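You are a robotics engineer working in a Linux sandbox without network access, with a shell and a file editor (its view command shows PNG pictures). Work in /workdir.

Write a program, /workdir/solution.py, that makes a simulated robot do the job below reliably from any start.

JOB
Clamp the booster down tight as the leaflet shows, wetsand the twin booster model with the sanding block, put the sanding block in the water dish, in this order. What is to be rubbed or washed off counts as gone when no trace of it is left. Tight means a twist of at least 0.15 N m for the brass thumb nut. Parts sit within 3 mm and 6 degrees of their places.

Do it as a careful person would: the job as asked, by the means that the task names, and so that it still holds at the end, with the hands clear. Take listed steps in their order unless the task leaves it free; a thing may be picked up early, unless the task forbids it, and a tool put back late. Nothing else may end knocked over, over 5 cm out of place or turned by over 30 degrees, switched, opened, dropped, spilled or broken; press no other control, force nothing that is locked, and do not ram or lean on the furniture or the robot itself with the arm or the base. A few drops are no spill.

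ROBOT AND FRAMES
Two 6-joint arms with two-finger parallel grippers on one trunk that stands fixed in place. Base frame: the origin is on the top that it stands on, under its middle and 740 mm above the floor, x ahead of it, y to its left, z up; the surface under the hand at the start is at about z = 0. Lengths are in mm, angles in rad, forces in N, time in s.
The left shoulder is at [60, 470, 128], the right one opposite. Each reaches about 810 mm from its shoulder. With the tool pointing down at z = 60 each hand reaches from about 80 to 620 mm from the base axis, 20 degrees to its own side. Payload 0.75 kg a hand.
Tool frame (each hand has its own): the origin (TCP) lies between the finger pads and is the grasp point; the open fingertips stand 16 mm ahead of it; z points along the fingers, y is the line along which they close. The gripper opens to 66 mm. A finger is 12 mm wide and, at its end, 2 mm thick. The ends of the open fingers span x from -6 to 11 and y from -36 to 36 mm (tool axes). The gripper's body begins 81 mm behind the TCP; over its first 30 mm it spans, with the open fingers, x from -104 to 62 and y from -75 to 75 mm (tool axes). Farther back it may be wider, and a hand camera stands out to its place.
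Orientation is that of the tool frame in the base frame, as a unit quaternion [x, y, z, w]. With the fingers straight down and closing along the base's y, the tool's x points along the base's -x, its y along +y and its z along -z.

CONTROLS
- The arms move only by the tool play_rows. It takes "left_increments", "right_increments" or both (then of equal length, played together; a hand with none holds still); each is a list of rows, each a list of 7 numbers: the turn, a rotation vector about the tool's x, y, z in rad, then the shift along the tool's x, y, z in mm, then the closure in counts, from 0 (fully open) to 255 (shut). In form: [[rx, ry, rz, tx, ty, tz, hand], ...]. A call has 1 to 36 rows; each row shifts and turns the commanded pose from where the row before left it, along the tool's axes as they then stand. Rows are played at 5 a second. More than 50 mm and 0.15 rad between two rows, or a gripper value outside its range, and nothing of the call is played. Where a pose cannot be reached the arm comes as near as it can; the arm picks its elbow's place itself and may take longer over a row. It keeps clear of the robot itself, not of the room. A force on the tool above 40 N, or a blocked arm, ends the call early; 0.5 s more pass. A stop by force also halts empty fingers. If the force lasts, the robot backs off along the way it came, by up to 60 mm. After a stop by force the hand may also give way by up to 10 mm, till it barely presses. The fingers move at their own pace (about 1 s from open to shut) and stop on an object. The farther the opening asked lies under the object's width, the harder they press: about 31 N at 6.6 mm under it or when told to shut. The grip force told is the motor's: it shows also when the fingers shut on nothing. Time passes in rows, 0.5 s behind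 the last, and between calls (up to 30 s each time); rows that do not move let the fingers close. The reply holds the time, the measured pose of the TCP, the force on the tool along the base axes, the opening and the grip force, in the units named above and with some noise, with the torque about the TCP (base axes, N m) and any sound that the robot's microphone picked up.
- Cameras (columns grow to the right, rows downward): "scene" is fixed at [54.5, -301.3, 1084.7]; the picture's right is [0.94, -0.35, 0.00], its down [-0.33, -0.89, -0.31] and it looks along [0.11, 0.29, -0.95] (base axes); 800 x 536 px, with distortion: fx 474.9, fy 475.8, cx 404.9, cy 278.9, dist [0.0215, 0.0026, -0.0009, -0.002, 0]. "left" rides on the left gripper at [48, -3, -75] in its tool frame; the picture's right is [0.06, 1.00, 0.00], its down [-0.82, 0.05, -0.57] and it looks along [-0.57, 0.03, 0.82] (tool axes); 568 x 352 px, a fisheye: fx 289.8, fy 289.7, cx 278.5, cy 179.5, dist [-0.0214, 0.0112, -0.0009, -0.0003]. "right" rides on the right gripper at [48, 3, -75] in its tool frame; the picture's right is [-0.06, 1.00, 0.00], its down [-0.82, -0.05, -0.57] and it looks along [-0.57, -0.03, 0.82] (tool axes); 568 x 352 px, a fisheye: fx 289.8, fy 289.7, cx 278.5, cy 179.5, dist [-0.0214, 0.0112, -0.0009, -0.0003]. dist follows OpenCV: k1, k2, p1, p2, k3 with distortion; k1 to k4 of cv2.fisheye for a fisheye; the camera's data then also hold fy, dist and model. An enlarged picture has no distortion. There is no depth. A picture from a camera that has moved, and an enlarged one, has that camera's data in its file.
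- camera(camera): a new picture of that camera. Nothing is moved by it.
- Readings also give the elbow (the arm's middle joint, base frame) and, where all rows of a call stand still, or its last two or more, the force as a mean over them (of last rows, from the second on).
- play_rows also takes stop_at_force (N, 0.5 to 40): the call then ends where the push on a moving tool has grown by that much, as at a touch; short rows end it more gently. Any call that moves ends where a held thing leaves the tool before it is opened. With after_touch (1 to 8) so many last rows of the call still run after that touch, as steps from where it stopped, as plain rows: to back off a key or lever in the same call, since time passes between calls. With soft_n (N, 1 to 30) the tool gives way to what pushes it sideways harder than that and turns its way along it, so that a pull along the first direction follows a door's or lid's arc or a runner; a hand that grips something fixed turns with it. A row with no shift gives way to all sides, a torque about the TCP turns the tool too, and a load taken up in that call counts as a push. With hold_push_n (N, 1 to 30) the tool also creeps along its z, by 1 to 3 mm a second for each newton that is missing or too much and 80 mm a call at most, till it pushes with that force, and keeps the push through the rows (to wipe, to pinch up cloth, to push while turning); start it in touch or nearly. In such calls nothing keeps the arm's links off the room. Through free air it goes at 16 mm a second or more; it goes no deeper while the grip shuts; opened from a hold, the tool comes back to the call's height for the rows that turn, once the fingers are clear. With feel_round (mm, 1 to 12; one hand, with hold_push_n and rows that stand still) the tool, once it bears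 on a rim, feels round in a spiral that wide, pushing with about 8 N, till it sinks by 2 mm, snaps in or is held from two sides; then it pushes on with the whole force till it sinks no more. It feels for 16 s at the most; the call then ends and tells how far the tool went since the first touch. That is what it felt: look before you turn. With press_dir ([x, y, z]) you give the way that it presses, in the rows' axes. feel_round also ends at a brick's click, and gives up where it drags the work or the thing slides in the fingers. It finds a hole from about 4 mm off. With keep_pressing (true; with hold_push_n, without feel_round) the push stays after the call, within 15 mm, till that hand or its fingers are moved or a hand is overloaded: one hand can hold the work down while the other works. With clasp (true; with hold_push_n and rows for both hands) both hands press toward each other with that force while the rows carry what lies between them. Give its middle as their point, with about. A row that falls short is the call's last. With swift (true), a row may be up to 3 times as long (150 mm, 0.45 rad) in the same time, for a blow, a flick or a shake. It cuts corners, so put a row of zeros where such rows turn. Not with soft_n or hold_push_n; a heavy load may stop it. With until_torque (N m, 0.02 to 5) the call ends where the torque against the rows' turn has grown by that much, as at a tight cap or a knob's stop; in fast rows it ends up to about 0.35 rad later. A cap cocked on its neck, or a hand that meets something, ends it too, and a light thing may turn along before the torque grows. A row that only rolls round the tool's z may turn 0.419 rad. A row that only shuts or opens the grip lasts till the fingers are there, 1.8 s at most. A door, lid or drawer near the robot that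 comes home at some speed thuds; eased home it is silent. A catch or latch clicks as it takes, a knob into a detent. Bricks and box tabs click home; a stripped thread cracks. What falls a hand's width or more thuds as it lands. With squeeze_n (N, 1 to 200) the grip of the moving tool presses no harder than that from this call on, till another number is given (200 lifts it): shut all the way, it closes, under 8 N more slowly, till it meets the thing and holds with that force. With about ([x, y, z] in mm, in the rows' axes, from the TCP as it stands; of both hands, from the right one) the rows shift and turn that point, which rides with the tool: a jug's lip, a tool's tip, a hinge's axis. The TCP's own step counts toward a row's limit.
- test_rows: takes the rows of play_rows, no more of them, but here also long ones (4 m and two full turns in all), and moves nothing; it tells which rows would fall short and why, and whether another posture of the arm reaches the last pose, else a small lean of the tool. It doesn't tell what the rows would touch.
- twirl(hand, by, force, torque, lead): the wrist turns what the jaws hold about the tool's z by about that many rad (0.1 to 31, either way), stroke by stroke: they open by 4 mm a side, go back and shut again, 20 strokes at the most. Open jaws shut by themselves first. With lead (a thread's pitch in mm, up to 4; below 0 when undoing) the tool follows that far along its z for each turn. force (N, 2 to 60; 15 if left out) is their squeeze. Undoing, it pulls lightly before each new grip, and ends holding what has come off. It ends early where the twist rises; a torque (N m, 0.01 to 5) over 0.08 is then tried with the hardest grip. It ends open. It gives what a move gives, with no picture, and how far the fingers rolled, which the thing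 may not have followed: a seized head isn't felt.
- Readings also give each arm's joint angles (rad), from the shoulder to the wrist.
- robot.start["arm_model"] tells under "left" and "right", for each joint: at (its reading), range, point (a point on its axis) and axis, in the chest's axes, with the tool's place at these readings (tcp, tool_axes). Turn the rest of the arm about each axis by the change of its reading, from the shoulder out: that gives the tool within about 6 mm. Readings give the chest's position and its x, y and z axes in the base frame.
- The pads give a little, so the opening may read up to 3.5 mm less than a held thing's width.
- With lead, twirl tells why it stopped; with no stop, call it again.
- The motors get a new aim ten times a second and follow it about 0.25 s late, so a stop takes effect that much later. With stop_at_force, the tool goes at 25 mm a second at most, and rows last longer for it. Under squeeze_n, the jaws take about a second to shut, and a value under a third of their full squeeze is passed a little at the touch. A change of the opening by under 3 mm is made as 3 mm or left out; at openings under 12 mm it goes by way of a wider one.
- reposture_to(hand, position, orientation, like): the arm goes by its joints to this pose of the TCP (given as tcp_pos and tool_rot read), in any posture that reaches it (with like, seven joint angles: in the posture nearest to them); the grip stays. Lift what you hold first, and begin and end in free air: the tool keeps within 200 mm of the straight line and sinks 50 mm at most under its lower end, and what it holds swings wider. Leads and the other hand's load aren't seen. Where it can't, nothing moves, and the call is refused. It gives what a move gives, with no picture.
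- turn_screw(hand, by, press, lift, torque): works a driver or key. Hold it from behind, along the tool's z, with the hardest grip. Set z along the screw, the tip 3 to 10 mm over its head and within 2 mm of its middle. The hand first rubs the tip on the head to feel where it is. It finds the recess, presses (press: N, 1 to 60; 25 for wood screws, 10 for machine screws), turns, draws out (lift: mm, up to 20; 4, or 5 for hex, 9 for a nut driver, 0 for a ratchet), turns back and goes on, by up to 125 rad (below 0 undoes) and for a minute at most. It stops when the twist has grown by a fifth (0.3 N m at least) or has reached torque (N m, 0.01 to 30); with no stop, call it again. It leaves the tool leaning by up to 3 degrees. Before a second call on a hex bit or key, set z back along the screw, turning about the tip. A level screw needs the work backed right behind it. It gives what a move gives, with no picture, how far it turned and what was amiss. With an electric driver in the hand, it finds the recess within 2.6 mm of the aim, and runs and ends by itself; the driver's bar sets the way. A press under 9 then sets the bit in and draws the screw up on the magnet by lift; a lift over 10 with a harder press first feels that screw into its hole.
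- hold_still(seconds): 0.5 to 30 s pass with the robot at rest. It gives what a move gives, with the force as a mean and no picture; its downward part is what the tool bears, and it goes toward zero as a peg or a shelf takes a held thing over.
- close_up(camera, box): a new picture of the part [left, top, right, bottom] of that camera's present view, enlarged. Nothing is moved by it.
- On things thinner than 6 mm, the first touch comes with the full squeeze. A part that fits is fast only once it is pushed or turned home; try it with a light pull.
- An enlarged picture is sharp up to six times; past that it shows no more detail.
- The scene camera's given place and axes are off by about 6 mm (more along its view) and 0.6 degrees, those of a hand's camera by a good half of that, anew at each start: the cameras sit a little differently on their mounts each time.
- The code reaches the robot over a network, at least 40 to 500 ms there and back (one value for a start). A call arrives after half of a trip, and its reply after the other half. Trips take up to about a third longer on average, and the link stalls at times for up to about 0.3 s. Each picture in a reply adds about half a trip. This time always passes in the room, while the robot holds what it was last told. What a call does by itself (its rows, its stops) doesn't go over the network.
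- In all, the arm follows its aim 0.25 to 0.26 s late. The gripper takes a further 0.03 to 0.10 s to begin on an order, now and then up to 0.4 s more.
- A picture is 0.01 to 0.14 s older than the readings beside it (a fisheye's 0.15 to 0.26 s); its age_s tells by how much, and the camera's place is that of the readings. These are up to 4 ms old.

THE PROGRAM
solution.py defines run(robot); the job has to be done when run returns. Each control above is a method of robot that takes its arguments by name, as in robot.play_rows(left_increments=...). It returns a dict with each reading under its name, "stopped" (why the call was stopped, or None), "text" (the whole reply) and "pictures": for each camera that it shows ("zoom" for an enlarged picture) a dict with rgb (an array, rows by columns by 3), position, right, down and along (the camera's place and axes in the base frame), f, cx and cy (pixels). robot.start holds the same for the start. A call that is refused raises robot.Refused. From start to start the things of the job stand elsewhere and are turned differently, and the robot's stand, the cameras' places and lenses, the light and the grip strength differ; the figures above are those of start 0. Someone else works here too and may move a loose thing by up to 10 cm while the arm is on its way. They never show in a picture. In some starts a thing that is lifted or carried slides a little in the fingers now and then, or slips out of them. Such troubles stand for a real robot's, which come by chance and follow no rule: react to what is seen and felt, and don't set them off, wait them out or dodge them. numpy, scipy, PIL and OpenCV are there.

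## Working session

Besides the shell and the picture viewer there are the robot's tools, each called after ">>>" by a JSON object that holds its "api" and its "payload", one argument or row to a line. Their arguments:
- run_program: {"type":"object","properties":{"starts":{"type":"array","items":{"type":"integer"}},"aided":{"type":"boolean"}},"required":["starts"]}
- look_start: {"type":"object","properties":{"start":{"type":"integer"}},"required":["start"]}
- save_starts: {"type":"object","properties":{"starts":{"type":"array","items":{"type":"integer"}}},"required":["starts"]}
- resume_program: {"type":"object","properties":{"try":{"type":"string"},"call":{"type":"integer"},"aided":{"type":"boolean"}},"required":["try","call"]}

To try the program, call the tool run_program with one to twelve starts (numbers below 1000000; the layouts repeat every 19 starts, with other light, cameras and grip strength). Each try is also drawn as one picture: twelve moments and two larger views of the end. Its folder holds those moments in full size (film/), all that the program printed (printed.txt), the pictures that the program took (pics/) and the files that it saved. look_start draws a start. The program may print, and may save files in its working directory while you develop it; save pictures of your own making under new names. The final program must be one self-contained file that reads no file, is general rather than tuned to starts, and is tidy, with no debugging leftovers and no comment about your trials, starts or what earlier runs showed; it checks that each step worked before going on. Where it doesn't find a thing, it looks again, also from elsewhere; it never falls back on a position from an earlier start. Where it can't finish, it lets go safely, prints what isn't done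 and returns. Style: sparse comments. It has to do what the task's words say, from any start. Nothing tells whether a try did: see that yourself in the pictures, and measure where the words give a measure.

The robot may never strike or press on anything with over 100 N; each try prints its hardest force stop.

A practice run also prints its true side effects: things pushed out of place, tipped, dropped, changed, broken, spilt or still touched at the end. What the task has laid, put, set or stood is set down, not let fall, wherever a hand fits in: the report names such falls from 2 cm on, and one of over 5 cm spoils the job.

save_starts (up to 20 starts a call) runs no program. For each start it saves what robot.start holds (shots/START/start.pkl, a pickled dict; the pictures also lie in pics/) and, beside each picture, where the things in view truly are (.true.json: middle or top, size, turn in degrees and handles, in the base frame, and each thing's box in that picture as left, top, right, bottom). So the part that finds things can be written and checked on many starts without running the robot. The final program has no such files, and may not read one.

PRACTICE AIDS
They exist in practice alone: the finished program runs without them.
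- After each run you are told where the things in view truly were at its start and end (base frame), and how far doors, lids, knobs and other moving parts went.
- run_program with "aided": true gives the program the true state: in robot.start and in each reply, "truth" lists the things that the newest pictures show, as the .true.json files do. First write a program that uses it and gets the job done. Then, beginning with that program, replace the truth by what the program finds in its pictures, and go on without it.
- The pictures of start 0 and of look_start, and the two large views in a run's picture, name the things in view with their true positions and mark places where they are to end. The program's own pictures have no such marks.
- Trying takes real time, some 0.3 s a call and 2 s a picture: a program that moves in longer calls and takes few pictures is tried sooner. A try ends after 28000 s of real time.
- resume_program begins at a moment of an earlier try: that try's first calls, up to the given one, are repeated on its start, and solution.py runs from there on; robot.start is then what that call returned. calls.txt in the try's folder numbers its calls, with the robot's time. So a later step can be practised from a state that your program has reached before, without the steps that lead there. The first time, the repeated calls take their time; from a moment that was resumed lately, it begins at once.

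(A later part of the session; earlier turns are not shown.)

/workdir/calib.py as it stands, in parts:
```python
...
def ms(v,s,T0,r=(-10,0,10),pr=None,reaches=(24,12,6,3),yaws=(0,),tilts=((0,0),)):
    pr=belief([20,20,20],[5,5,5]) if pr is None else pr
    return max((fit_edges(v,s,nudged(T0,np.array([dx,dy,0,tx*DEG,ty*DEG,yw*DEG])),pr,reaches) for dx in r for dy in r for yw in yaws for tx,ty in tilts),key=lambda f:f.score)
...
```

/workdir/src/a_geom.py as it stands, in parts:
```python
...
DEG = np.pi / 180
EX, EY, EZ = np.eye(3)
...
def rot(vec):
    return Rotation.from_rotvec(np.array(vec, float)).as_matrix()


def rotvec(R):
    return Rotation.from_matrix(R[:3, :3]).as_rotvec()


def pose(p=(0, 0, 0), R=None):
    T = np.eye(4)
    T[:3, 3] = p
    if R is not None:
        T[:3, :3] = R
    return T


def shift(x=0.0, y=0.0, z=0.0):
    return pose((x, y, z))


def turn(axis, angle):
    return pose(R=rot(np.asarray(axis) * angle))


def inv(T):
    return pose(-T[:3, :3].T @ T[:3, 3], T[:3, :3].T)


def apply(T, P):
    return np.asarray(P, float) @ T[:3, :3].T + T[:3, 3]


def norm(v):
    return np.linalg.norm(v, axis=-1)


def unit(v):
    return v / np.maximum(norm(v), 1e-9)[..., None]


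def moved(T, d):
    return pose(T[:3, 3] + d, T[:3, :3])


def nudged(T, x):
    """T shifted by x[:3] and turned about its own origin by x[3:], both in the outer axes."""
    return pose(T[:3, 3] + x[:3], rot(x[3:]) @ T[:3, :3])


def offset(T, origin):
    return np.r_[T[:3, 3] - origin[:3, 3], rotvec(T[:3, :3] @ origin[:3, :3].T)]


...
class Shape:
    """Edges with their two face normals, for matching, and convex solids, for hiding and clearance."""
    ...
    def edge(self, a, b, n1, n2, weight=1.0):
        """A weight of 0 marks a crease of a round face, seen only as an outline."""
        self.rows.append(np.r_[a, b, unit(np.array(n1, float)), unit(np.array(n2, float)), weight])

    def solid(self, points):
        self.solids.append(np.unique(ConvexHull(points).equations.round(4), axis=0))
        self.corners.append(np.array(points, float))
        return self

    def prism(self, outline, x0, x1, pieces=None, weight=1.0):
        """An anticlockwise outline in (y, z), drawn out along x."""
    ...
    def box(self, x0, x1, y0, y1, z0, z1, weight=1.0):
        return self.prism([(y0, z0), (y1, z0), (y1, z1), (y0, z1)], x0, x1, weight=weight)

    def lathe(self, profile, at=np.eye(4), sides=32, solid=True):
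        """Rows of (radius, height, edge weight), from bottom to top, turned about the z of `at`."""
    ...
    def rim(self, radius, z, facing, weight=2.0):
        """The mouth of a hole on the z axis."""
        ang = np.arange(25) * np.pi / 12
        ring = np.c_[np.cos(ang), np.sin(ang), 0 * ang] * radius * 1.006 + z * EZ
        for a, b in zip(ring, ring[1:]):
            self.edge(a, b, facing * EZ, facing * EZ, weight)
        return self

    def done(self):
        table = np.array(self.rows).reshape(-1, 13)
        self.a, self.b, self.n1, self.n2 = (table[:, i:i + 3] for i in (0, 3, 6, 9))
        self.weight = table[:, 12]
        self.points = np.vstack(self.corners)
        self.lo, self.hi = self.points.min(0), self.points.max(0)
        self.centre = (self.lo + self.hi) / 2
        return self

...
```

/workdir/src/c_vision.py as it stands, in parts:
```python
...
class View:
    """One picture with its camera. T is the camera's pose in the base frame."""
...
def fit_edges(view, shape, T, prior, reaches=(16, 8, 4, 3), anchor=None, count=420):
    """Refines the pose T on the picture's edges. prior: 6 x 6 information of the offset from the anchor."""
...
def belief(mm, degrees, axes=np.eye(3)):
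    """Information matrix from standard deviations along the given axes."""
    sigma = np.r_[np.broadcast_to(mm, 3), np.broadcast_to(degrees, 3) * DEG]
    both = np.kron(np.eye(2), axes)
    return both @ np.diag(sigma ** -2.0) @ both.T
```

View /workdir/v/a.png

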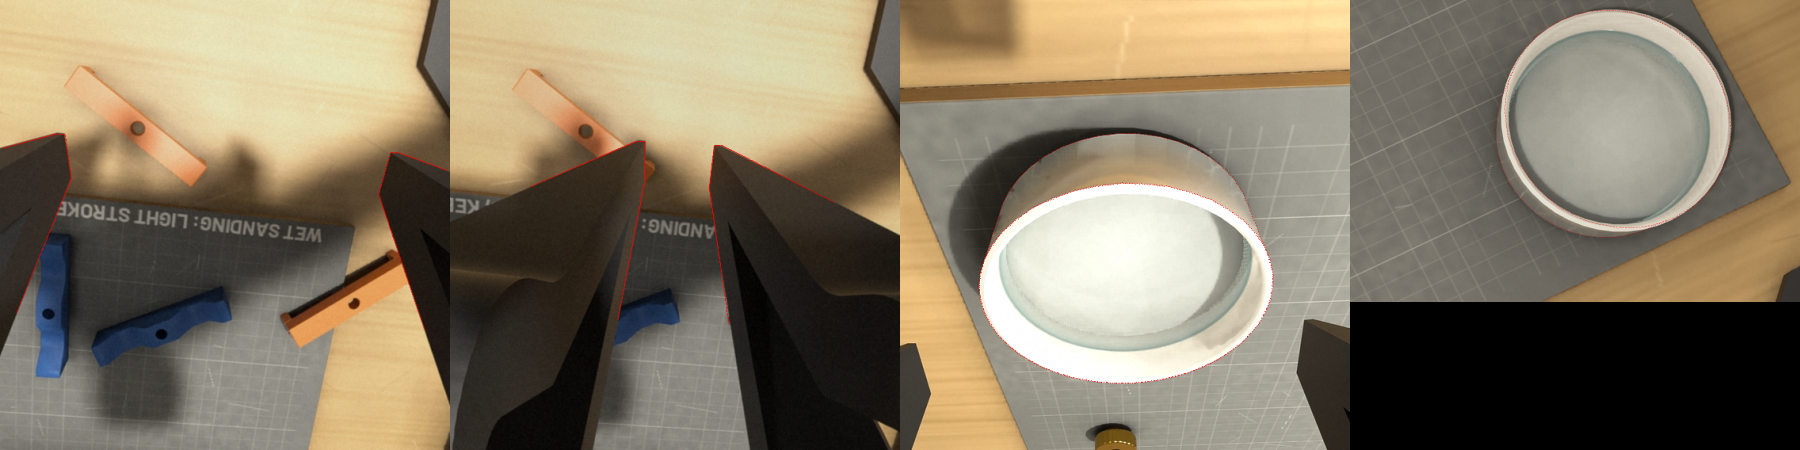

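```bash
cd /workdir; python3 - <<'E'
s=open('src/a_geom.py').read()
s=s.replace("    def done(self):\n","    def done(self, gains=(0.6, 1.0, 1.0)):\n        \"\"\"gains: how much brightness and the two colour ratios count at its edges.\"\"\"\n        self.gains = np.array(gains, np.float32)\n")
open('src/a_geom.py','w').write(s)
E
cat > src/b_shapes.py <<'E'

# ---------------------------------------------------------------- the things (origin: middle of the underside)

BOARD_TOP = 8.0
PLATE_TOP = 14.0
STUD_X = 95.0
STUD_TIP = 88.0
PIN_TIP = 34.0
TUBE_Y, TUBE_R = 22.5, 15.0
SADDLE_SEAT, BOOSTER_SEAT, BAR_SEAT, NUT_SEAT = PLATE_TOP, 26.9, 48.5, 70.4
GREY = (1.0, 0.5, 0.5)


def plate_shape():
    s, top = Shape().box(-130, 130, -54.9, 54.9, 0, PLATE_TOP), PLATE_TOP
    signs = list(itertools.product((-1, 1), repeat=2))
    for x in (-STUD_X, 0, STUD_X):
        tip = STUD_TIP if x else PIN_TIP
        s.lathe([(2.95, top, 1), (2.95, tip - 1, 0), (2.2, tip, 0)], shift(x), 16)
        for a, b in signs:
            s.lathe([(2.9, top, 1), (2.9, top + 4.6, 0), (1.5, top + 6, 0)], shift(x + a * 10.6, b * 33.8), 16)
    for a, b in signs:
        s.lathe([(3.9, top, 1), (3.9, top + 32.5, 0), (2, top + 34.4, 0)], shift(a * 118, b * 22.45), 16)
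    return s.done(GREY)


def saddle_shape():
    half = [(42, 0), (42, 20.9), (37, 20.9), (27.8, 11.9), (17.1, 11.9), (7.9, 20.9)]
    outline = half + [(-y, z) for y, z in half[::-1]]
    horn = [(42, 11.9), (42, 20.9), (37, 20.9), (27.8, 11.9)]
    pieces = [[(-42, 0), (42, 0), (42, 11.9), (-42, 11.9)], horn, [(-y, z) for y, z in horn], outline[4:8]]
    return Shape().prism(outline, -7, 7, pieces).rim(3.5, 20.9, 1).rim(3.5, 0, -1).done()


def bar_shape():
    half = [(37.1, 12), (37.1, 0), (42, 0), (42, 22)]
    foot = [(37.1, 0), (42, 0), (42, 12), (37.1, 12)]
    pieces = [[(-42, 12), (42, 12), (42, 22), (-42, 22)], foot, [(-y, z) for y, z in foot]]
    s = Shape().prism(half + [(-y, z) for y, z in half[::-1]], -7, 7, pieces)
    s.box(-6.3, 6.3, 13.5, 31.5, 8.4, 12, 0).box(-6.3, 6.3, -31.5, -13.5, 8.4, 12, 0)
    return s.rim(3.85, 22, 1).rim(3.85, 12, -1).done()


def nut_shape():
    s = Shape().lathe([(6.5, 0, 1), (6.5, 5, 0)]).lathe([(12.2, 5, 0), (12.9, 5.6, 0), (12.9, 14.4, 0), (12.2, 15, 1)])
    return s.rim(3.7, 15, 1).rim(3.3, 0, -1, 1).done()


def booster_shape():
    s = Shape()
    for y in (-TUBE_Y, TUBE_Y):
        s.lathe([(13, -111, 1), (15.1, -107.5, 0), (15.1, 97, 0), (13.2, 111.4, 1)],
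                shift(0, y, TUBE_R) @ turn(EY, np.pi / 2))
    for x in (-66, 82):
        for dx in (-6.2, 6.2):
            s.edge((x + dx, -8, 20), (x + dx, 8, 20), EZ, np.sign(dx) * EX, 2)
        s.solid(list(itertools.product((x - 6, x + 6), (-8, 8), (10, 20))))
        s.solid(list(itertools.product((x - 6, x + 6), (-2, 2), (20, 33))))
    return s.done(GREY)


def finger_shape(gap, length=30.0):
    s = Shape()
    for k in (-1, 1):
        tip = np.array([[5, 0, 16], [-5, 0, 16], [-5, 1.7, 16], [5, 1.7, 16]])
        back = tip + np.array([[6.3, 0, -30], [-9.8, 2.7, -30], [-9.8, 13.1, -30], [6.3, 13.1, -30]]) * length / 30
        tip, back = (tip + gap / 2 * EY) * [1, k, 1], (back + gap / 2 * EY) * [1, k, 1]
        normals = [np.cross(tip[(i + 1) % 4] - tip[i], back[i] - tip[i]) for i in range(4)]
        normals = [n * np.sign(n @ (tip[i] - np.vstack([tip, back]).mean(0))) for i, n in enumerate(normals)]
        for i in range(4):
            s.edge(tip[i], tip[(i + 1) % 4], normals[i], EZ, 0)
            s.edge(tip[i], back[i], normals[i - 1], normals[i], 0)
        s.solid(np.vstack([tip, back]))
    return s.done(GREY)


SHAPES = {
    "plate": plate_shape(),
    "saddle": saddle_shape(),
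    "bar": bar_shape(),
    "nut": nut_shape(),
    "booster": booster_shape(),
    "block": Shape().box(-22, 22, -14, 14, 4.2, 23.7).box(-22, 22, -14, 14, 0, 4.2, 0).done(),
    "dish": Shape().lathe([(49, 0, 1), (53.5, 32, 1)], sides=48).rim(50.3, 32, 1, 1).done((1, 1, 1)),
    "board": Shape().box(-400, 400, -160, 160, 0, BOARD_TOP).done(),
}

E
cat > src/e_kin.py <<'E'

# ---------------------------------------------------------------- arm geometry

JOINTS = [0, 1, 3, 4, 5, 6]
DOWN = np.diag([-1.0, 1.0, -1.0])


def screw(axis, point, angle):
    K = np.array([[0, -axis[2], axis[1]], [axis[2], 0, -axis[0]], [-axis[1], axis[0], 0]])
    R = np.eye(3) + np.sin(angle) * K + (1 - np.cos(angle)) * K @ K
    return pose(point - R @ point, R)


def angle_about(axis, a, b):
    a, b = a - axis * (axis @ a), b - axis * (axis @ b)
    return np.arctan2(axis @ np.cross(a, b), a @ b)


class Chain:
    """Six joints: a turntable, two parallel hinges and a ball wrist."""

    def __init__(self, model, chest):
        self.range = np.array(model["range"], float)[JOINTS]
        self.axes = unit(np.array(model["axis"], float)[JOINTS]) @ chest[:3, :3].T
        self.points = apply(chest, np.array(model["point"], float)[JOINTS])
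        u, _, vt = np.linalg.svd(np.array(model["tool_axes"], float).T)
        self.tool = chest @ pose(model["tcp"], u @ vt)
        links = self.links(-np.array(model["at"], float)[JOINTS])
        self.axes = np.array([T[:3, :3] @ a for T, a in zip(links, self.axes)])
        self.points = np.array([apply(T, p) for T, p in zip(links, self.points)])
        self.tool = links[-1] @ self.tool
        self.shoulder, self.wrist = self.points[1], apply(inv(self.tool), self.points[4])
        self.upper, self.fore = self.points[2] - self.points[1], self.points[4] - self.points[2]
        self.span = norm(self.upper) + norm(self.fore)

    def links(self, q):
        return list(itertools.accumulate(map(screw, self.axes, self.points, q), np.matmul))

    def forward(self, q):
        return self.links(q)[-1] @ self.tool

    def jacobian(self, q):
        links = self.links(q)
        tip = (links[-1] @ self.tool)[:3, 3]
        axes = np.array([T[:3, :3] @ a for T, a in zip(links, self.axes)])
        points = np.array([apply(T, p) for T, p in zip(links, self.points)])
        return np.vstack([np.cross(axes, tip - points).T, axes.T])

    def slack(self, T):
        """How much farther the wrist could be stretched out, in mm."""
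        return self.span - norm(apply(T, self.wrist) - self.shoulder)

    def inverse(self, T, margin=0.03):
        """Joint angles with the elbow up and the wrist bent down, or None."""
        if self.slack(T) < 3:
            return None
        a, w = self.axes, apply(T, self.wrist) - self.shoulder
        q = np.zeros(6)
        q[0] = angle_about(a[0], EX, w)
        w = screw(a[0], np.zeros(3), -q[0])[:3, :3] @ w
        bend = (w @ w - self.upper @ self.upper - self.fore @ self.fore) / (2 * norm(self.upper) * norm(self.fore))
        q[2] = np.arccos(np.clip(bend, -1, 1)) * np.sign(a[2][1]) - angle_about(a[2], self.upper, self.fore)
        q[1] = angle_about(a[1], self.upper + screw(a[2], np.zeros(3), q[2])[:3, :3] @ self.fore, w)
        R = self.links(q[:3])[-1][:3, :3].T @ T[:3, :3] @ self.tool[:3, :3].T
        spin = R @ a[5]
        q[4] = np.arccos(np.clip(spin @ a[5], -1, 1))
        q[3] = angle_about(a[3], screw(a[4], np.zeros(3), q[4])[:3, :3] @ a[5], spin)
        rest = (screw(a[3], np.zeros(3), q[3]) @ screw(a[4], np.zeros(3), q[4]))[:3, :3].T @ R
        q[5] = angle_about(a[5], a[4], rest @ a[4])
        return q if ((q > self.range[:, 0] + margin) & (q < self.range[:, 1] - margin)).all() else None

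E
cat > t5.py <<'E'
from dev import *
MOUNT={'left':pose((48,-2.93,-74.7),rot(np.array([-28.07,-26.4,83.62])*DEG)),'right':pose((48,2.93,-74.7),rot(np.array([-26.84,-28.52,90.24])*DEG))}
res={'left':[],'right':[]}
for k in range(19):
  s=pickle.load(open(f'shots/{k}/start.pkl','rb'))
  for n in ('left','right'):
    c=Chain(s['arm_model'][n],shift(0,0,128))
    H=pose(s[n+'_tcp_pos'],Rotation.from_quat(s[n+'_tool_rot']).as_matrix())
    q=np.array(s[n+'_joint angles'])[JOINTS]
    if k<2: print(n,c.axes.round(3).tolist(),c.points.round(1).tolist(),c.span,c.wrist,offset(c.forward(q),H),c.inverse(H)-q,offset(c.forward(c.inverse(H)),H)*100)
    v=View(s['pictures'][n]);v.T=MOUNT[n]
    sh=finger_shape(66)
    f=max((fit_edges(v,sh,shift(x,0,z),belief(3,.05),(10,5,3,3)) for x in (-3,0,3) for z in (-3,0,3)),key=lambda f:f.score)
    res[n].append(np.r_[f.T[:3,3],f.score])
for n in res: print(n,np.mean(res[n],0),np.std(res[n],0),np.min(res[n],0),np.max(res[n],0))
E
python3 t5.py
```

```text
left [[0.0, 0.0, -1.0], [-0.0, 1.0, 0.0], [-0.0, 1.0, -0.0], [0.0, -0.0, -1.0], [-0.0, 1.0, -0.0], [0.0, 0.0, -1.0]] [[60.0, 470.0, 80.0], [60.0, 470.0, 128.0], [119.5, 470.0, 428.0], [119.5, 470.0, 628.1], [119.4, 470.0, 728.0], [119.3, 470.0, 832.8]] 605.8729792823085 [  -0.08   -0.01 -199.82] [ 0.36  0.24  0.31 -0.    0.    0.  ] [ 0. -0.  0. -0. -0. -0.] [-0.93 -1.47 -0.01  0.    0.    0.  ]
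right [[0.0, 0.0, 1.0], [-0.0, 1.0, -0.0], [-0.0, 1.0, 0.0], [0.0, -0.0, 1.0], [-0.0, 1.0, 0.0], [0.0, -0.0, 1.0]] [[60.0, -470.0, 80.0], [60.0, -470.0, 128.0], [119.6, -470.0, 428.1], [119.7, -470.0, 628.1], [119.6, -470.0, 728.0], [119.6, -470.0, 832.8]] 605.8960735316696 [  -0.02    0.02 -199.72] [-0.26  0.2  -0.34 -0.    0.    0.  ] [-0. -0.  0. -0. -0.  0.] [-4.55  1.79  0.02 -0.    0.    0.  ]
left [[0.0, 0.0, -1.0], [0.0, 1.0, -0.0], [0.0, 1.0, -0.0], [0.0, -0.0, -1.0], [0.0, 1.0, -0.0], [-0.0, -0.0, -1.0]] [[60.0, 470.0, 80.0], [60.0, 470.0, 128.0], [119.5, 470.0, 428.0], [119.4, 470.0, 628.0], [119.5, 470.1, 728.0], [119.5, 470.1, 832.7]] 605.8256117768034 [  -0.14    0.07 -199.72] [-0.33  0.11 -0.01  0.    0.    0.  ] [-0. -0. -0. -0. -0. -0.] [ 3.89  1.35 -0.02 -0.   -0.   -0.  ]
right [[0.0, 0.0, 1.0], [0.0, 1.0, -0.0], [0.0, 1.0, -0.0], [-0.0, 0.0, 1.0], [0.0, 1.0, -0.0], [-0.0, 0.0, 1.0]] [[60.0, -470.0, 80.0], [60.0, -470.0, 128.0], [119.5, -470.0, 428.0], [119.5, -470.0, 628.0], [119.5, -470.0, 728.1], [119.5, -470.0, 832.8]] 605.9068011938907 [  -0.11   -0.02 -199.72] [ 0.27  0.01 -0.55 -0.    0.   -0.  ] [ 0. -0.  0. -0. -0. -0.] [ 1.85 -6.76  0.06 -0.    0.   -0.  ]
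left [ 3.25 -0.7  -0.45  0.86] [2.63 1.36 2.86 0.1 ] [-1.31 -3.69 -8.21  0.45] [8.96 2.07 4.5  0.95]
right [ 3.13  0.49 -0.72  0.75] [2.33 2.16 3.29 0.17] [-0.33 -4.56 -9.41  0.13] [8.41 4.32 5.27 0.89]
```

```bash
cd /workdir; cat > src/x0.py <<'E'
import pickle
np.set_printoptions(precision=2,suppress=True,linewidth=200)
MOUNT={'left':pose((48,-2.93,-74.7),rot(np.array([-28.07,-26.4,83.62])*DEG)),'right':pose((48,2.93,-74.7),rot(np.array([-26.84,-28.52,90.24])*DEG))}
LOG=[]
def down(p,yaw,pitch=0.,roll=0.):
    return pose(p,rot(EZ*yaw*DEG)@rot(EY*pitch*DEG)@rot(EX*roll*DEG)@DOWN)
class XArm:
    def __init__(s,robot,n):
        s.r=robot;s.n=n;s.chain=Chain(robot.start['arm_model'][n],shift(0,0,128));s.upd(robot.start);s.aim=s.T.copy();s.g=0
    def upd(s,st,tag=''):
        s.st=st;s.T=pose(st[s.n+'_tcp_pos'],Rotation.from_quat(st[s.n+'_tool_rot']).as_matrix())
        s.q=np.array(st[s.n+'_joint angles'])[JOINTS]
        if hasattr(s,'aim'): LOG.append(dict(n=s.n,tag=tag,aim=s.aim.copy(),T=s.T,q=s.q,f=np.r_[st[s.n+'_force'],st[s.n+'_wrist_torque']],t=st['t'],stopped=st['stopped'],short='short' in st['text']))
    def play(s,Ts,tag='',**kw):
        rows=[]
        for T in Ts:
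            D=inv(s.aim)@T;rows.append([float(x) for x in (*rotvec(D),*D[:3,3])]+[s.g]);s.aim=T
        for i in range(0,len(rows),36):
            st=s.r.play_rows(**{s.n+'_increments':rows[i:i+36]},**kw)
            if 'short' in st['text']: print([l for l in st['text'].split('\n') if 'short' in l])
        s.upd(st,tag)
    def goq(s,q1,tag=''):
        q0=s.chain.inverse(s.aim,0)
        for n in range(1,200):
            Ts=[s.chain.forward(q0+(q1-q0)*k/n) for k in range(n+1)]
            if all(norm(offset(a,b)[:3])<35 and norm(offset(a,b)[3:])<.14 for a,b in zip(Ts,Ts[1:])): break
        s.play(Ts[1:],tag)
    def go(s,T,tag=''):
        q=s.chain.inverse(T)
        if q is None: print('unreachable');return False
        s.goq(q,tag);return True
    def wait(s,t,tag='wait'): s.upd(s.r.hold_still(seconds=t),tag)
E
cat src/a_geom.py src/b_shapes.py src/c_vision.py src/e_kin.py src/x0.py - > solution.py <<'E'
def run(robot):
    L,R=XArm(robot,'left'),XArm(robot,'right')
    rng=np.random.default_rng(1)
    shots=[]
    tr={t['name']:t for t in robot.start['truth']}
    L.go(down((250,420,220),0));R.go(down((280,-400,220),0))
    def shot(a,kind):
        a.wait(.5)
        z=robot.close_up(camera=a.n,box=[90,10,470,250])['pictures']['zoom']
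        shots.append(dict(n=a.n,kind=kind,pic=z,T=a.T,q=a.q,aim=a.aim))
    for a,kind,c in ((L,'booster',tr['twin booster model']['centre']),(R,'plate',tr['cradle plate']['centre'])):
        base=down((c[0]-20,c[1],170),0)
        for d in ((0,0,-30),(0,0,0),(30,0,0),(0,0,0),(0,30,0),(0,0,0)):
            a.go(moved(base,d),'creep')
            for t in (.5,.5,1,2,4): a.wait(t,'creep')
        n=0
        while n<(18 if a is L else 26):
            yaw=rng.uniform(-130,130)+(-40 if a is L else 50)
            T=down((c[0]+rng.uniform(-70,70),c[1]+rng.uniform(-50,50),rng.uniform(135,230)-(40 if a is L else 0)),yaw,rng.uniform(-15,15)*(n%2),rng.uniform(-15,15)*(n%2))
            T=T@shift(-20)
            if T[0,3]>440 or a.chain.inverse(T,.1) is None: continue
            a.go(T,'rand');shot(a,kind);n+=1
        a.go(base)
        q=a.chain.inverse(a.aim)
        for d in (-1.6,-.8,0,.8,1.6):
            a.goq(q+[0,0,0,0,0,d],'roll');shot(a,kind)
        a.go(base)
        for j in range(6):
            for sg in (1,-1):
                for k in range(6):
                    q=a.chain.inverse(a.aim);q[j]+=sg*(.005 if j<3 else .008)
                    a.play([a.chain.forward(q)],f'step{j}')
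        a.go(down((250,420 if a is L else -400,220),0))
    pickle.dump(dict(log=LOG,shots=shots,model=robot.start['arm_model'],truth=robot.start['truth']),open('data.pkl','wb'))
E
```

```text
(no output)
```

>>> {"api": "run_program", "payload": {
  "starts": [1,3,9],
  "aided": true
}}

```text
start 1: the program ran to its end; ended at 502 s after 386 calls; force stops 0; side effects: none; picture: runs/009_start1/film.png
truly, at the start (base frame, mm): cradle plate middle [275.0, -152.0, 51.0], turned 1.0 degrees; twin booster model middle [425.0, 200.0, 24.0], turned -90.0 degrees; blue saddle middle [242.0, 98.0, 19.0], turned -47.0 degrees; blue saddle middle [265.0, 174.0, 19.0], turned -89.0 degrees; blue saddle middle [272.0, 239.0, 19.0], turned -153.0 degrees; orange clamp bar middle [155.0, 215.0, 11.0], turned -32.0 degrees; orange clamp bar middle [243.0, 351.0, 15.0], turned 36.0 degrees; brass thumb nut middle [487.0, 4.0, 16.0], turned -114.0 degrees; brass thumb nut middle [425.0, -386.0, 16.0], turned -151.0 degrees; sanding block middle [120.0, -261.0, 12.0], turned 139.0 degrees; wet dish top [260.0, -376.0, 13.0], turned -22.0 degrees; sanding board middle [360.0, -50.0, 4.0], turned -90.0 degrees; water dish middle [260.0, -376.0, 24.0], turned -22.0 degrees; cradle leaflet middle [635.0, -50.0, 133.0], turned -90.0 degrees
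truly, at the end (base frame, mm): cradle plate middle [275.0, -152.0, 51.0], turned 1.0 degrees; twin booster model middle [425.0, 200.0, 24.0], turned -90.0 degrees; blue saddle middle [242.0, 98.0, 19.0], turned -47.0 degrees; blue saddle middle [265.0, 174.0, 19.0], turned -89.0 degrees; blue saddle middle [272.0, 239.0, 19.0], turned -153.0 degrees; orange clamp bar middle [155.0, 215.0, 11.0], turned -32.0 degrees; orange clamp bar middle [243.0, 351.0, 15.0], turned 36.0 degrees; brass thumb nut middle [487.0, 4.0, 16.0], turned -114.0 degrees; brass thumb nut middle [425.0, -386.0, 16.0], turned -151.0 degrees; sanding block middle [120.0, -261.0, 12.0], turned 139.0 degrees; wet dish top [260.0, -376.0, 13.0], turned -22.0 degrees; water dish middle [260.0, -376.0, 24.0], turned -22.0 degrees; folded blue t-shirt middle [387.0, 540.0, 31.0], turned -89.0 degrees; folded blue t-shirt middle [397.0, 544.0, 10.0], turned -91.0 degrees; sanding board middle [360.0, -50.0, 4.0], turned -90.0 degrees

start 3: the program ran to its end; ended at 580 s after 386 calls; force stops 0; side effects: none; picture: runs/009_start3/film.png
truly, at the start (base frame, mm): cradle plate middle [313.0, -120.0, 52.0], turned -172.0 degrees; twin booster model middle [425.0, 100.0, 24.0], turned -90.0 degrees; blue saddle middle [321.0, 40.0, 19.0], turned -99.0 degrees; blue saddle middle [265.0, 74.0, 19.0], turned -89.0 degrees; blue saddle middle [113.0, 125.0, 11.0], turned 101.0 degrees; orange clamp bar middle [265.0, 174.0, 19.0], turned -90.0 degrees; orange clamp bar middle [265.0, 224.0, 19.0], turned -91.0 degrees; brass thumb nut middle [508.0, -148.0, 16.0], turned 119.0 degrees; brass thumb nut middle [474.0, -474.0, 16.0], turned -113.0 degrees; sanding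 block middle [182.0, -282.0, 17.0], turned 65.0 degrees; wet dish top [284.0, -408.0, 13.0], turned -135.0 degrees; sanding board middle [360.0, -150.0, 4.0], turned -90.0 degrees; water dish middle [284.0, -408.0, 24.0], turned -135.0 degrees; cradle leaflet middle [635.0, -150.0, 133.0], turned -90.0 degrees; folded blue t-shirt middle [387.0, 440.0, 31.0], turned -89.0 degrees; folded blue t-shirt middle [397.0, 445.0, 10.0], turned -91.0 degrees
truly, at the end (base frame, mm): cradle plate middle [313.0, -120.0, 52.0], turned -172.0 degrees; twin booster model middle [425.0, 100.0, 24.0], turned -90.0 degrees; blue saddle middle [321.0, 40.0, 19.0], turned -99.0 degrees; blue saddle middle [265.0, 74.0, 19.0], turned -89.0 degrees; blue saddle middle [113.0, 125.0, 11.0], turned 101.0 degrees; orange clamp bar middle [265.0, 174.0, 19.0], turned -90.0 degrees; orange clamp bar middle [265.0, 224.0, 19.0], turned -91.0 degrees; brass thumb nut middle [508.0, -148.0, 16.0], turned 119.0 degrees; brass thumb nut middle [474.0, -474.0, 16.0], turned -113.0 degrees; sanding block middle [182.0, -282.0, 17.0], turned 65.0 degrees; wet dish top [284.0, -408.0, 13.0], turned -135.0 degrees; water dish middle [284.0, -408.0, 24.0], turned -135.0 degrees; folded blue t-shirt middle [387.0, 440.0, 31.0], turned -89.0 degrees; folded blue t-shirt middle [397.0, 445.0, 10.0], turned -91.0 degrees; sanding board middle [360.0, -150.0, 4.0], turned -90.0 degrees

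start 9: the program ran to its end; ended at 551 s after 386 calls; force stops 0; side effects: none; picture: runs/009_start9/film.png
truly, at the start (base frame, mm): cradle plate middle [317.0, -89.0, 52.0], turned 151.0 degrees; twin booster model middle [425.0, 200.0, 24.0], turned -90.0 degrees; blue saddle middle [119.0, 130.0, 11.0], turned -24.0 degrees; blue saddle middle [315.0, 175.0, 19.0], turned 101.0 degrees; blue saddle middle [289.0, 341.0, 19.0], turned 93.0 degrees; orange clamp bar middle [185.0, 218.0, 15.0], turned 160.0 degrees; orange clamp bar middle [199.0, 323.0, 15.0], turned 37.0 degrees; brass thumb nut middle [440.0, -264.0, 16.0], turned -71.0 degrees; brass thumb nut middle [373.0, -365.0, 16.0], turned -24.0 degrees; sanding block middle [137.0, -261.0, 12.0], turned 23.0 degrees; wet dish top [254.0, -364.0, 13.0], turned -76.0 degrees; sanding board middle [360.0, -50.0, 4.0], turned -90.0 degrees; water dish middle [254.0, -364.0, 24.0], turned -76.0 degrees; cradle leaflet middle [635.0, -69.0, 133.0], turned -89.0 degrees; folded blue t-shirt middle [387.0, 540.0, 31.0], turned -89.0 degrees; folded blue t-shirt middle [397.0, 545.0, 10.0], turned -91.0 degrees
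truly, at the end (base frame, mm): cradle plate middle [317.0, -89.0, 52.0], turned 151.0 degrees; twin booster model middle [425.0, 200.0, 24.0], turned -90.0 degrees; blue saddle middle [119.0, 130.0, 11.0], turned -24.0 degrees; blue saddle middle [315.0, 175.0, 19.0], turned 101.0 degrees; blue saddle middle [289.0, 341.0, 19.0], turned 93.0 degrees; orange clamp bar middle [185.0, 218.0, 15.0], turned 160.0 degrees; orange clamp bar middle [199.0, 323.0, 15.0], turned 37.0 degrees; brass thumb nut middle [440.0, -264.0, 16.0], turned -71.0 degrees; brass thumb nut middle [373.0, -365.0, 16.0], turned -24.0 degrees; sanding block middle [137.0, -261.0, 12.0], turned 23.0 degrees; wet dish top [254.0, -364.0, 13.0], turned -76.0 degrees; water dish middle [254.0, -364.0, 24.0], turned -76.0 degrees; folded blue t-shirt middle [387.0, 540.0, 31.0], turned -89.0 degrees; folded blue t-shirt middle [397.0, 545.0, 10.0], turned -91.0 degrees; sanding board middle [360.0, -50.0, 4.0], turned -90.0 degrees
```

```bash
cd /workdir; ls runs/009*; cat runs/009*/printed.txt | cut -c1-200 | head
```

```text
runs/009_start1:
calls.txt
data.pkl
film
film.png
pics
printed.txt
solution.py

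runs/009_start3:
calls.txt
data.pkl
film
film.png
pics
printed.txt
solution.py

runs/009_start9:
calls.txt
data.pkl
film
film.png
pics
printed.txt
solution.py
```

```bash
cd /workdir; cat > t6.py <<'E'
from dev import *
for st in (1,3):
    D=pickle.load(open(f'runs/009_start{st}/data.pkl','rb'))
    ch={n:Chain(D['model'][n],shift(0,0,128)) for n in ('left','right')}
    def e(l): return (l['q']-ch[l['n']].inverse(l['aim'],0))*1000
    np.set_printoptions(precision=1)
    if st==1:
      c=[l for l in D['log'] if l['tag']=='creep' and l['n']=='right']
      for l in c[:18]: print(l['t'],offset(l['T'],l['aim'])[:3],e(l))
    for n in ch:
        E=np.array([e(l) for l in D['log'] if l['tag']=='wait' and l['n']==n])
        print(st,n,'wait err min',E.min(0),'max',E.max(0))
        for j in range(6):
            print('  step',j,np.array([e(l)[j] for l in D['log'] if l['tag']==f'step{j}' and l['n']==n]))
        L=[l for l in D['log'] if l['n']==n]
        tau=np.array([ch[n].jacobian(l['q']).T@(l['f']*[1e-3,1e-3,1e-3,1,1,1]) for l in L]);E=np.array([e(l) for l in L])/1000
        kp=(tau*E).sum(0)/(E*E).sum(0);print('  kp',kp,'res mrad',np.std(tau/kp-E,0)*1000, 'mean',np.mean(tau/kp-E,0)*1000)
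E
python3 t6.py
```

```text
241.2 [-1.6 -4.   0.5] [-1.3 -8.9 10.4 -2.8  6.3 -0.2]
242.2 [-1.2 -3.6  0.7] [-1.3 -8.9  8.4 -2.8  6.3  1.8]
243.3 [-1.2 -3.4  0.9] [-1.3 -8.9  7.4 -2.8  6.3  1.8]
244.8 [-1.  -3.1  1.1] [-1.3 -8.9  7.4 -2.8  6.3  1.8]
247.4 [-0.9 -2.6  1.3] [-1.3 -6.9  5.4 -2.8  6.3  1.8]
251.9 [-0.4 -2.   1.5] [-1.3 -6.9  3.4 -2.8  5.3  1.8]
252.7 [-0.3 -2.1 -9.8] [-1.3 13.5 16.6 -2.7 -8.2  1.7]
253.7 [-0.3 -2.  -8.4] [-1.3 13.5 11.6 -2.7 -4.2  1.7]
254.8 [-0.2 -1.8 -8. ] [-1.3 13.5 11.6 -2.7 -4.2  1.7]
256.3 [-0.1 -1.7 -7.6] [-1.3 11.5  9.6 -3.7 -2.2  1.7]
258.9 [-0.  -1.8 -6.8] [ 0.7 11.5  9.6 -3.7 -2.2  1.7]
263.4 [ 0.3 -1.5 -5.8] [ 0.7 10.5  7.6 -3.7 -2.2  1.7]
264.2 [-1.8 -2.1 -0. ] [ 1.4 -9.1 12.8 -3.7 -2.8  8.4]
265.2 [-1.5 -1.8  0.3] [ 1.4 -9.1 10.8 -3.7 -2.8  4.4]
266.3 [-1.4 -1.7  0.4] [ 1.4 -9.1  8.8 -3.7 -2.8  4.4]
267.8 [-1.3 -1.5  0.5] [ 1.4 -9.1  8.8 -3.7 -2.8  4.4]
270.4 [-1.1 -1.4  0.7] [ 1.4 -7.1  6.8 -3.7 -2.8  4.4]
274.9 [-1.  -1.3  0.6] [ 1.4 -7.1  6.8 -3.7 -2.8  4.4]
1 left wait err min [ -7.2 -12.6  -7.3  -1.1  -9.6 -12.5] max [ 4.9 13.5 17.3 11.2  4.7  7.9]
  step 0 [-7.6 -6.5 -3.4 -8.3 -7.2 -7.1 -2.  -1.  -0.9  1.2 -0.7  2.4]
  step 1 [ -3.   -8.1 -11.1  -9.1 -11.2 -16.2  -9.2  -4.3   0.7   5.7   8.6  13.6]
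  step 2 [ 2.6  5.6  6.7  2.7  3.8 -0.2  6.9  9.9  8.   8.  13.1 13.1]
  step 3 [ 3.6  2.6  1.6  2.6  3.6  3.6  8.6  4.6 12.6  6.6 10.6  8.6]
  step 4 [ -7.7 -11.7  -5.7 -11.7  -2.7  -8.7  -0.8   3.2   8.2   5.2   8.2   4.2]
  step 5 [-11.6  -5.5  -9.4  -0.3  -6.2 -12.1  -4.   -1.    7.1  -2.8   3.3   1.4]
  kp [ 1.2  8.6 46.7 -0.3  6.5  0.4] res mrad [196.   55.4  26.2 367.7 133.8  61.8] mean [ 14.5  23.   -8.6  12.6 -24.1  -1.8]
1 right wait err min [ -4.1 -10.1 -13.7  -6.3  -4.5  -9. ] max [ 6.9 19.3  6.7  7.3  8.9  8.3]
  step 0 [-0.2 -2.  -3.9 -2.8 -4.6 -2.5  2.6  4.8  5.9  4.   4.2  4.3]
  step 1 [ 5.4  0.6 -4.3 -9.1 -9.  -9.8 -4.7  0.5  5.6 10.8 15.9 19.1]
  step 2 [ -9.1  -9.3  -7.5 -10.7  -6.9  -9.1  -4.2   0.6   4.4  -1.8   1.    5.8]
  step 3 [-10.7  -9.7  -7.7  -6.7  -5.7  -3.7   1.3   5.3  -1.7   2.3  -1.7   2.3]
  step 4 [ 1.7 -1.3 -4.2 -5.2 -2.2 -3.1  6.9  8.9 14.   6.   9.  12.1]
  step 5 [-0.2 -1.1 -7.  -0.9 -8.7 -6.6  0.5  8.7  7.8  8.9  8.1  8.2]
  kp [ 16.6  18.3 118.1   5.2 -51.    1. ] res mrad [10.7 23.3  8.4 19.5 15.7 23.2] mean [-0.3  8.7 -0.2  4.2  2.6 -2.6]
3 left wait err min [ -6.1 -14.6 -11.2  -1.3  -7.8 -10.6] max [ 5.8 22.  18.8  7.3  7.   9. ]
  step 0 [-6.8 -5.  -7.2 -7.4 -5.6 -5.8 -1.   0.8  0.6  1.3  1.1  0.9]
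  step 1 [-4.9 -6.1 -4.4 -8.6 -4.8 -8.  -0.2  4.6  9.3 14.1 18.9 20.7]
  step 2 [-5.9  1.5 -3.2 -7.8 -5.4 -0.1  5.3 10.6 11.  16.4 12.8 15.1]
  step 3 [ 1.4 -4.6 -0.6 -1.6 -3.6  0.4  6.4 11.4  3.4  4.4 10.4  9.4]
  step 4 [ 5.6 -2.6 -5.7 -2.9  1.  -7.2  0.7 -2.5  7.4  6.2 -0.9  6.9]
  step 5 [ -6.5  -5.7  -4.9  -3.1 -11.3 -10.5  -0.7   5.1   1.9  -2.3   5.5  -0.7]
  kp [ 16.5 -16.1 133.6  -0.3  26.6   0.7] res mrad [ 15.3  47.8  12.  417.8  51.3  29.6] mean [  1.7 -17.9   0.9  53.7  -0.   -3.2]
3 right wait err min [ -3.3 -11.1 -16.4 -11.5  -6.5  -8.4] max [ 7.8 25.1 13.2  4.3 11.9 11.2]
  step 0 [-0.3 -2.3 -1.3  1.8  2.8  2.8  7.8  7.8  8.8  8.8  8.8  6.8]
  step 1 [ -4.4  -7.3  -5.3  -8.3  -5.3 -10.2  -3.2   1.8   6.8   9.9  13.9  16.9]
  step 2 [ -5.2  -8.3 -10.3 -13.4 -10.4 -13.4  -6.5  -3.5  -0.5   3.4  -2.6  -5.6]
  step 3 [ -8.8 -16.8  -8.8 -13.8 -12.8 -10.8  -7.8  -6.8  -5.8  -2.8  -1.8  -2.8]
  step 4 [-3.4  0.6 -0.4  2.6 -2.4  5.7 14.7 16.7 11.7  5.7 13.7  9.7]
  step 5 [-2.1 -1.1 -1.1 -3.1 -3.1 -5.1  3.9  6.9  4.9  1.9  2.9  5.9]
  kp [  3.   11.9  77.9   0.2 -13.9   0.6] res mrad [ 78.6  33.9  14.4 513.5  62.6  36.3] mean [-4.8 14.4  5.7 66.7 -4.9 -4.2]
```

```bash
cd /workdir; cat > t7.py <<'E'
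from calib import *
MOUNT={'left':pose((48,-2.93,-74.7),rot(np.array([-28.07,-26.4,83.62])*DEG)),'right':pose((48,2.93,-74.7),rot(np.array([-26.84,-28.52,90.24])*DEG))}
out={}
for st in (1,3,9):
    D=pickle.load(open(f'runs/009_start{st}/data.pkl','rb'))
    tr={t['name']:t for t in D['truth']}
    for n,kind,nm in (('left','booster','twin booster model'),('right','plate','cradle plate')):
        T0=pose((*tr[nm]['centre'][:2],8),rot(EZ*tr[nm]['yaw']*DEG))
        S=[s for s in D['shots'] if s['n']==n]
        sh=finger_shape(66);fs=[]
        for s in S[::4]:
            v=View(s['pic']);v.T=MOUNT[n]
            f=max((fit_edges(v,sh,shift(x,0,z),belief(3,.05),(14,6,3,3)) for x in (0,3,6) for z in (-3,0,3)),key=lambda f:f.score)
            fs.append(np.r_[f.T[:3,3],f.score])
        fs=np.array(fs);fp=np.median(fs[:,:3],0);print(st,n,'fingers',fp,fs.std(0),fs[:,3].mean())
        rec=[]
        for s in S:
            v=View(s['pic']);H=v.T@inv(MOUNT[n]);v.blockers=[(finger_shape(66,70),H@pose(fp),1)]
            f=ms(v,SHAPES[kind],T0,r=(-16,-8,0,8,16),reaches=(20,10,5,3),yaws=(-3,3))
            f=max([f]+[fit_edges(v,SHAPES[kind],nudged(f.T,np.random.randn(6)*[2,2,3,.02,.02,.01]),belief(20,8),(10,5,3,3)) for _ in range(12)],key=lambda f:f.score)
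            rec.append(dict(H=H,obs=f.T,score=f.score,count=f.count,q=s['q'],spread=f.spread))
        print(np.array([r['score'] for r in rec]))
        out[st,n]=dict(rec=rec,T0=T0,fp=fp,model=D['model'][n])
pickle.dump(out,open('v/obs.pkl','wb'))
E
time python3 t7.py
cat > t8.py <<'E'
from dev import *
from scipy.optimize import least_squares
MOUNT={'left':pose((48,-2.93,-74.7),rot(np.array([-28.07,-26.4,83.62])*DEG)),'right':pose((48,2.93,-74.7),rot(np.array([-26.84,-28.52,90.24])*DEG))}
O=pickle.load(open('v/obs.pkl','rb'))
for (st,n),o in O.items():
    c=Chain(o['model'],shift(0,0,128));rec=[r for r in o['rec'] if r['score']>.7 and r['count']>.3]
    for r in rec:
        r['q']=c.inverse(r['H'],0);r['rel']=inv(r['H']@MOUNT[n])@r['obs']
        J=c.jacobian(r['q']);L=c.links(r['q'])
        # gravity levers
        el=apply(L[2],c.points[2]);w=apply(L[4],c.points[4]);g=apply(L[5]@c.tool,[0,0,-110])
        ax=J[3:].T;pts=np.array([apply(T,p) for T,p in zip(L,c.points)])
        tq=lambda p,j:ax[j]@np.cross(p-pts[j],-EZ)/1000
        r['tau']=np.array([0,tq(el,1)*.6+tq(w,1)*.8+tq(g,1)*.8,tq(w,2)*.8+tq(g,2)*.8,tq(g,3)*.8,tq(g,4)*.8,0])
    def res(x,mode):
        out=[]
        for r in rec:
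            q=r['q']+x[:6]*DEG+(x[18:24]*DEG*r['tau'] if mode>0 else 0)
            M=nudged(MOUNT[n],x[6:12]*[1,1,1,DEG,DEG,DEG])
            d=offset(c.forward(q)@M@r['rel'],nudged(o['T0'],x[12:18]*[1,1,1,DEG,DEG,DEG]))
            out.append(np.r_[d[:3],d[3:]/DEG*2])
        return np.r_[np.concatenate(out),x[:6]/4,x[6:9]/3,x[9:12]/(3 if mode==2 else .4),x[12:18]/.4,x[18:]/6]
    print(st,n,len(rec),'raw',res(np.zeros(24),0)[:6*len(rec)].reshape(-1,6).std(0)*[1,1,1,.5,.5,.5],'fingers',o['fp'])
    for mode in (0,1):
        r=least_squares(res,np.zeros(24),args=(mode,),loss='soft_l1')
        e=r.fun[:6*len(rec)].reshape(-1,6)*[1,1,1,.5,.5,.5]
        print('  ',mode,'dq',r.x[:6],'mount',r.x[6:12],'sag',r.x[19:23],'rms',e.std(0))
E
python3 t8.py
```

```text
1 left fingers [ 1.25  0.26 -2.7 ] [0.01 0.01 0.06 0.07] 0.885273403822303
[0.73 0.78 0.79 0.74 0.8  0.77 0.82 0.85 0.65 0.79 0.72 0.79 0.73 0.79 0.75 0.76 0.74 0.76 0.75 0.75 0.77 0.73 0.75]
1 right fingers [ 4.22 -2.21 -3.19] [0.01 0.01 0.02 0.03] 0.9119277823280325
[0.86 0.91 0.91 0.86 0.83 0.87 0.86 0.92 0.88 0.89 0.89 0.83 0.85 0.88 0.86 0.91 0.84 0.8  0.76 0.85 0.87 0.87 0.86 0.9  0.79 0.83 0.82 0.83 0.83 0.84 0.83]
3 left fingers [ 1.86 -2.08 -0.03] [0.01 0.01 0.02 0.07] 0.8604026473566572
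[0.77 0.82 0.8  0.77 0.81 0.82 0.88 0.86 0.69 0.83 0.79 0.84 0.73 0.8  0.77 0.79 0.75 0.78 0.78 0.79 0.81 0.78 0.76]
3 right fingers [5.65 1.82 0.78] [0.01 0.02 0.07 0.06] 0.8625920363967607
[0.88 0.79 0.78 0.82 0.78 0.84 0.82 0.85 0.85 0.75 0.81 0.81 0.84 0.82 0.79 0.82 0.66 0.73 0.81 0.74 0.83 0.87 0.73 0.75 0.8  0.76 0.8  0.79 0.75 0.79 0.78]
9 left fingers [ 4.39 -2.11 -0.59] [0.01 0.03 0.05 0.14] 0.8213304587758891
[0.69 0.72 0.71 0.7  0.76 0.74 0.76 0.83 0.64 0.78 0.68 0.76 0.66 0.75 0.72 0.73 0.71 0.72 0.71 0.69 0.7  0.69 0.69]
9 right fingers [ 1.23  1.55 -2.03] [0.   0.01 0.03 0.06] 0.9047890963479975
[0.87 0.84 0.82 0.8  0.82 0.86 0.83 0.87 0.87 0.82 0.9  0.72 0.8  0.78 0.83 0.85 0.84 0.83 0.73 0.79 0.77 0.81 0.84 0.86 0.79 0.79 0.8  0.76 0.79 0.78 0.84]
1 left 22 raw [2.53 3.   1.45 0.66 2.31 0.22] fingers [ 1.25  0.26 -2.7 ]
   0 dq [ 0.77  0.32 -0.23 -1.64  0.18  5.4 ] mount [ 1.72 -0.07  1.54 -0.13  0.31 -0.03] sag [0. 0. 0. 0.] rms [0.54 0.35 0.53 0.31 2.   0.07]
   1 dq [ 0.74  1.02 -1.29 -1.59  0.3   5.39] mount [ 1.79  0.01  1.13 -0.14  0.29 -0.03] sag [-0.66  1.86 -1.25  2.36] rms [0.45 0.28 0.44 0.32 1.98 0.08]
1 right 31 raw [3.11 2.61 1.7  0.47 0.41 0.22] fingers [ 4.22 -2.21 -3.19]
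   0 dq [-0.75 -0.01 -0.25  2.15  0.47 -2.92] mount [-0.65  2.16  2.39 -0.15 -0.09 -0.05] sag [0. 0. 0. 0.] rms [0.41 0.41 0.6  0.25 0.21 0.07]
   1 dq [-0.76  0.38  0.74  2.17  0.48 -2.98] mount [-0.59  2.13  1.01 -0.17 -0.1  -0.05] sag [-0.17 -2.28 -0.24 -3.2 ] rms [0.38 0.35 0.6  0.24 0.22 0.07]
3 left 22 raw [2.04 1.47 0.96 0.35 2.2  0.17] fingers [ 1.86 -2.08 -0.03]
   0 dq [ 0.64 -0.02  0.07 -0.31 -1.45  1.31] mount [ 1.29  2.42 -0.09  0.13  0.07 -0.04] sag [0. 0. 0. 0.] rms [0.52 0.33 0.41 0.34 2.2  0.08]
   1 dq [ 0.65 -0.57  1.16 -0.31 -1.52  1.31] mount [ 1.33  2.35  0.32  0.13  0.07 -0.04] sag [ 0.48 -2.05  2.4  -0.86] rms [0.49 0.32 0.37 0.34 2.19 0.07]
3 right 30 raw [1.46 1.97 1.19 0.32 0.26 0.09] fingers [5.65 1.82 0.78]
   0 dq [-0.5  -0.16 -0.03  0.11  1.01  0.33] mount [-2.   -1.84 -1.11 -0.09 -0.05  0.03] sag [0. 0. 0. 0.] rms [0.29 0.33 0.8  0.32 0.22 0.05]
   1 dq [-0.5   0.56  0.21  0.12  1.17  0.31] mount [-1.99 -1.89 -1.05 -0.1  -0.05  0.03] sag [-0.77 -0.95  1.14  1.51] rms [0.27 0.3  0.71 0.33 0.22 0.05]
9 left 15 raw [1.73 1.89 1.78 0.53 2.81 0.17] fingers [ 4.39 -2.11 -0.59]
   0 dq [ 0.09  0.29 -0.5  -0.75  1.22  2.34] mount [-1.88  2.34  1.52  0.02  0.42 -0.05] sag [0. 0. 0. 0.] rms [0.92 0.5  1.04 0.43 2.68 0.08]
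   1 dq [ 0.04  1.91 -2.19 -0.69  1.56  2.33] mount [-1.56  2.3   0.48 -0.03  0.35 -0.05] sag [-1.47  2.56 -3.33  1.96] rms [0.78 0.41 0.49 0.46 2.63 0.07]
9 right 31 raw [2.48 1.75 1.41 0.45 0.33 0.19] fingers [ 1.23  1.55 -2.03]
   0 dq [-0.26 -0.48  0.41  1.65 -0.7  -1.23] mount [ 1.94 -1.86  1.43 -0.12  0.08  0.01] sag [0. 0. 0. 0.] rms [0.48 0.41 0.95 0.36 0.24 0.08]
   1 dq [-0.25 -1.    1.35  1.64 -0.82 -1.27] mount [ 1.94 -1.82  1.31 -0.12  0.08  0.01] sag [ 0.51 -1.64  3.6  -0.68] rms [0.47 0.38 0.86 0.37 0.23 0.08]
real	2m33.566s
user	2m33.099s
sys	0m0.266s
```

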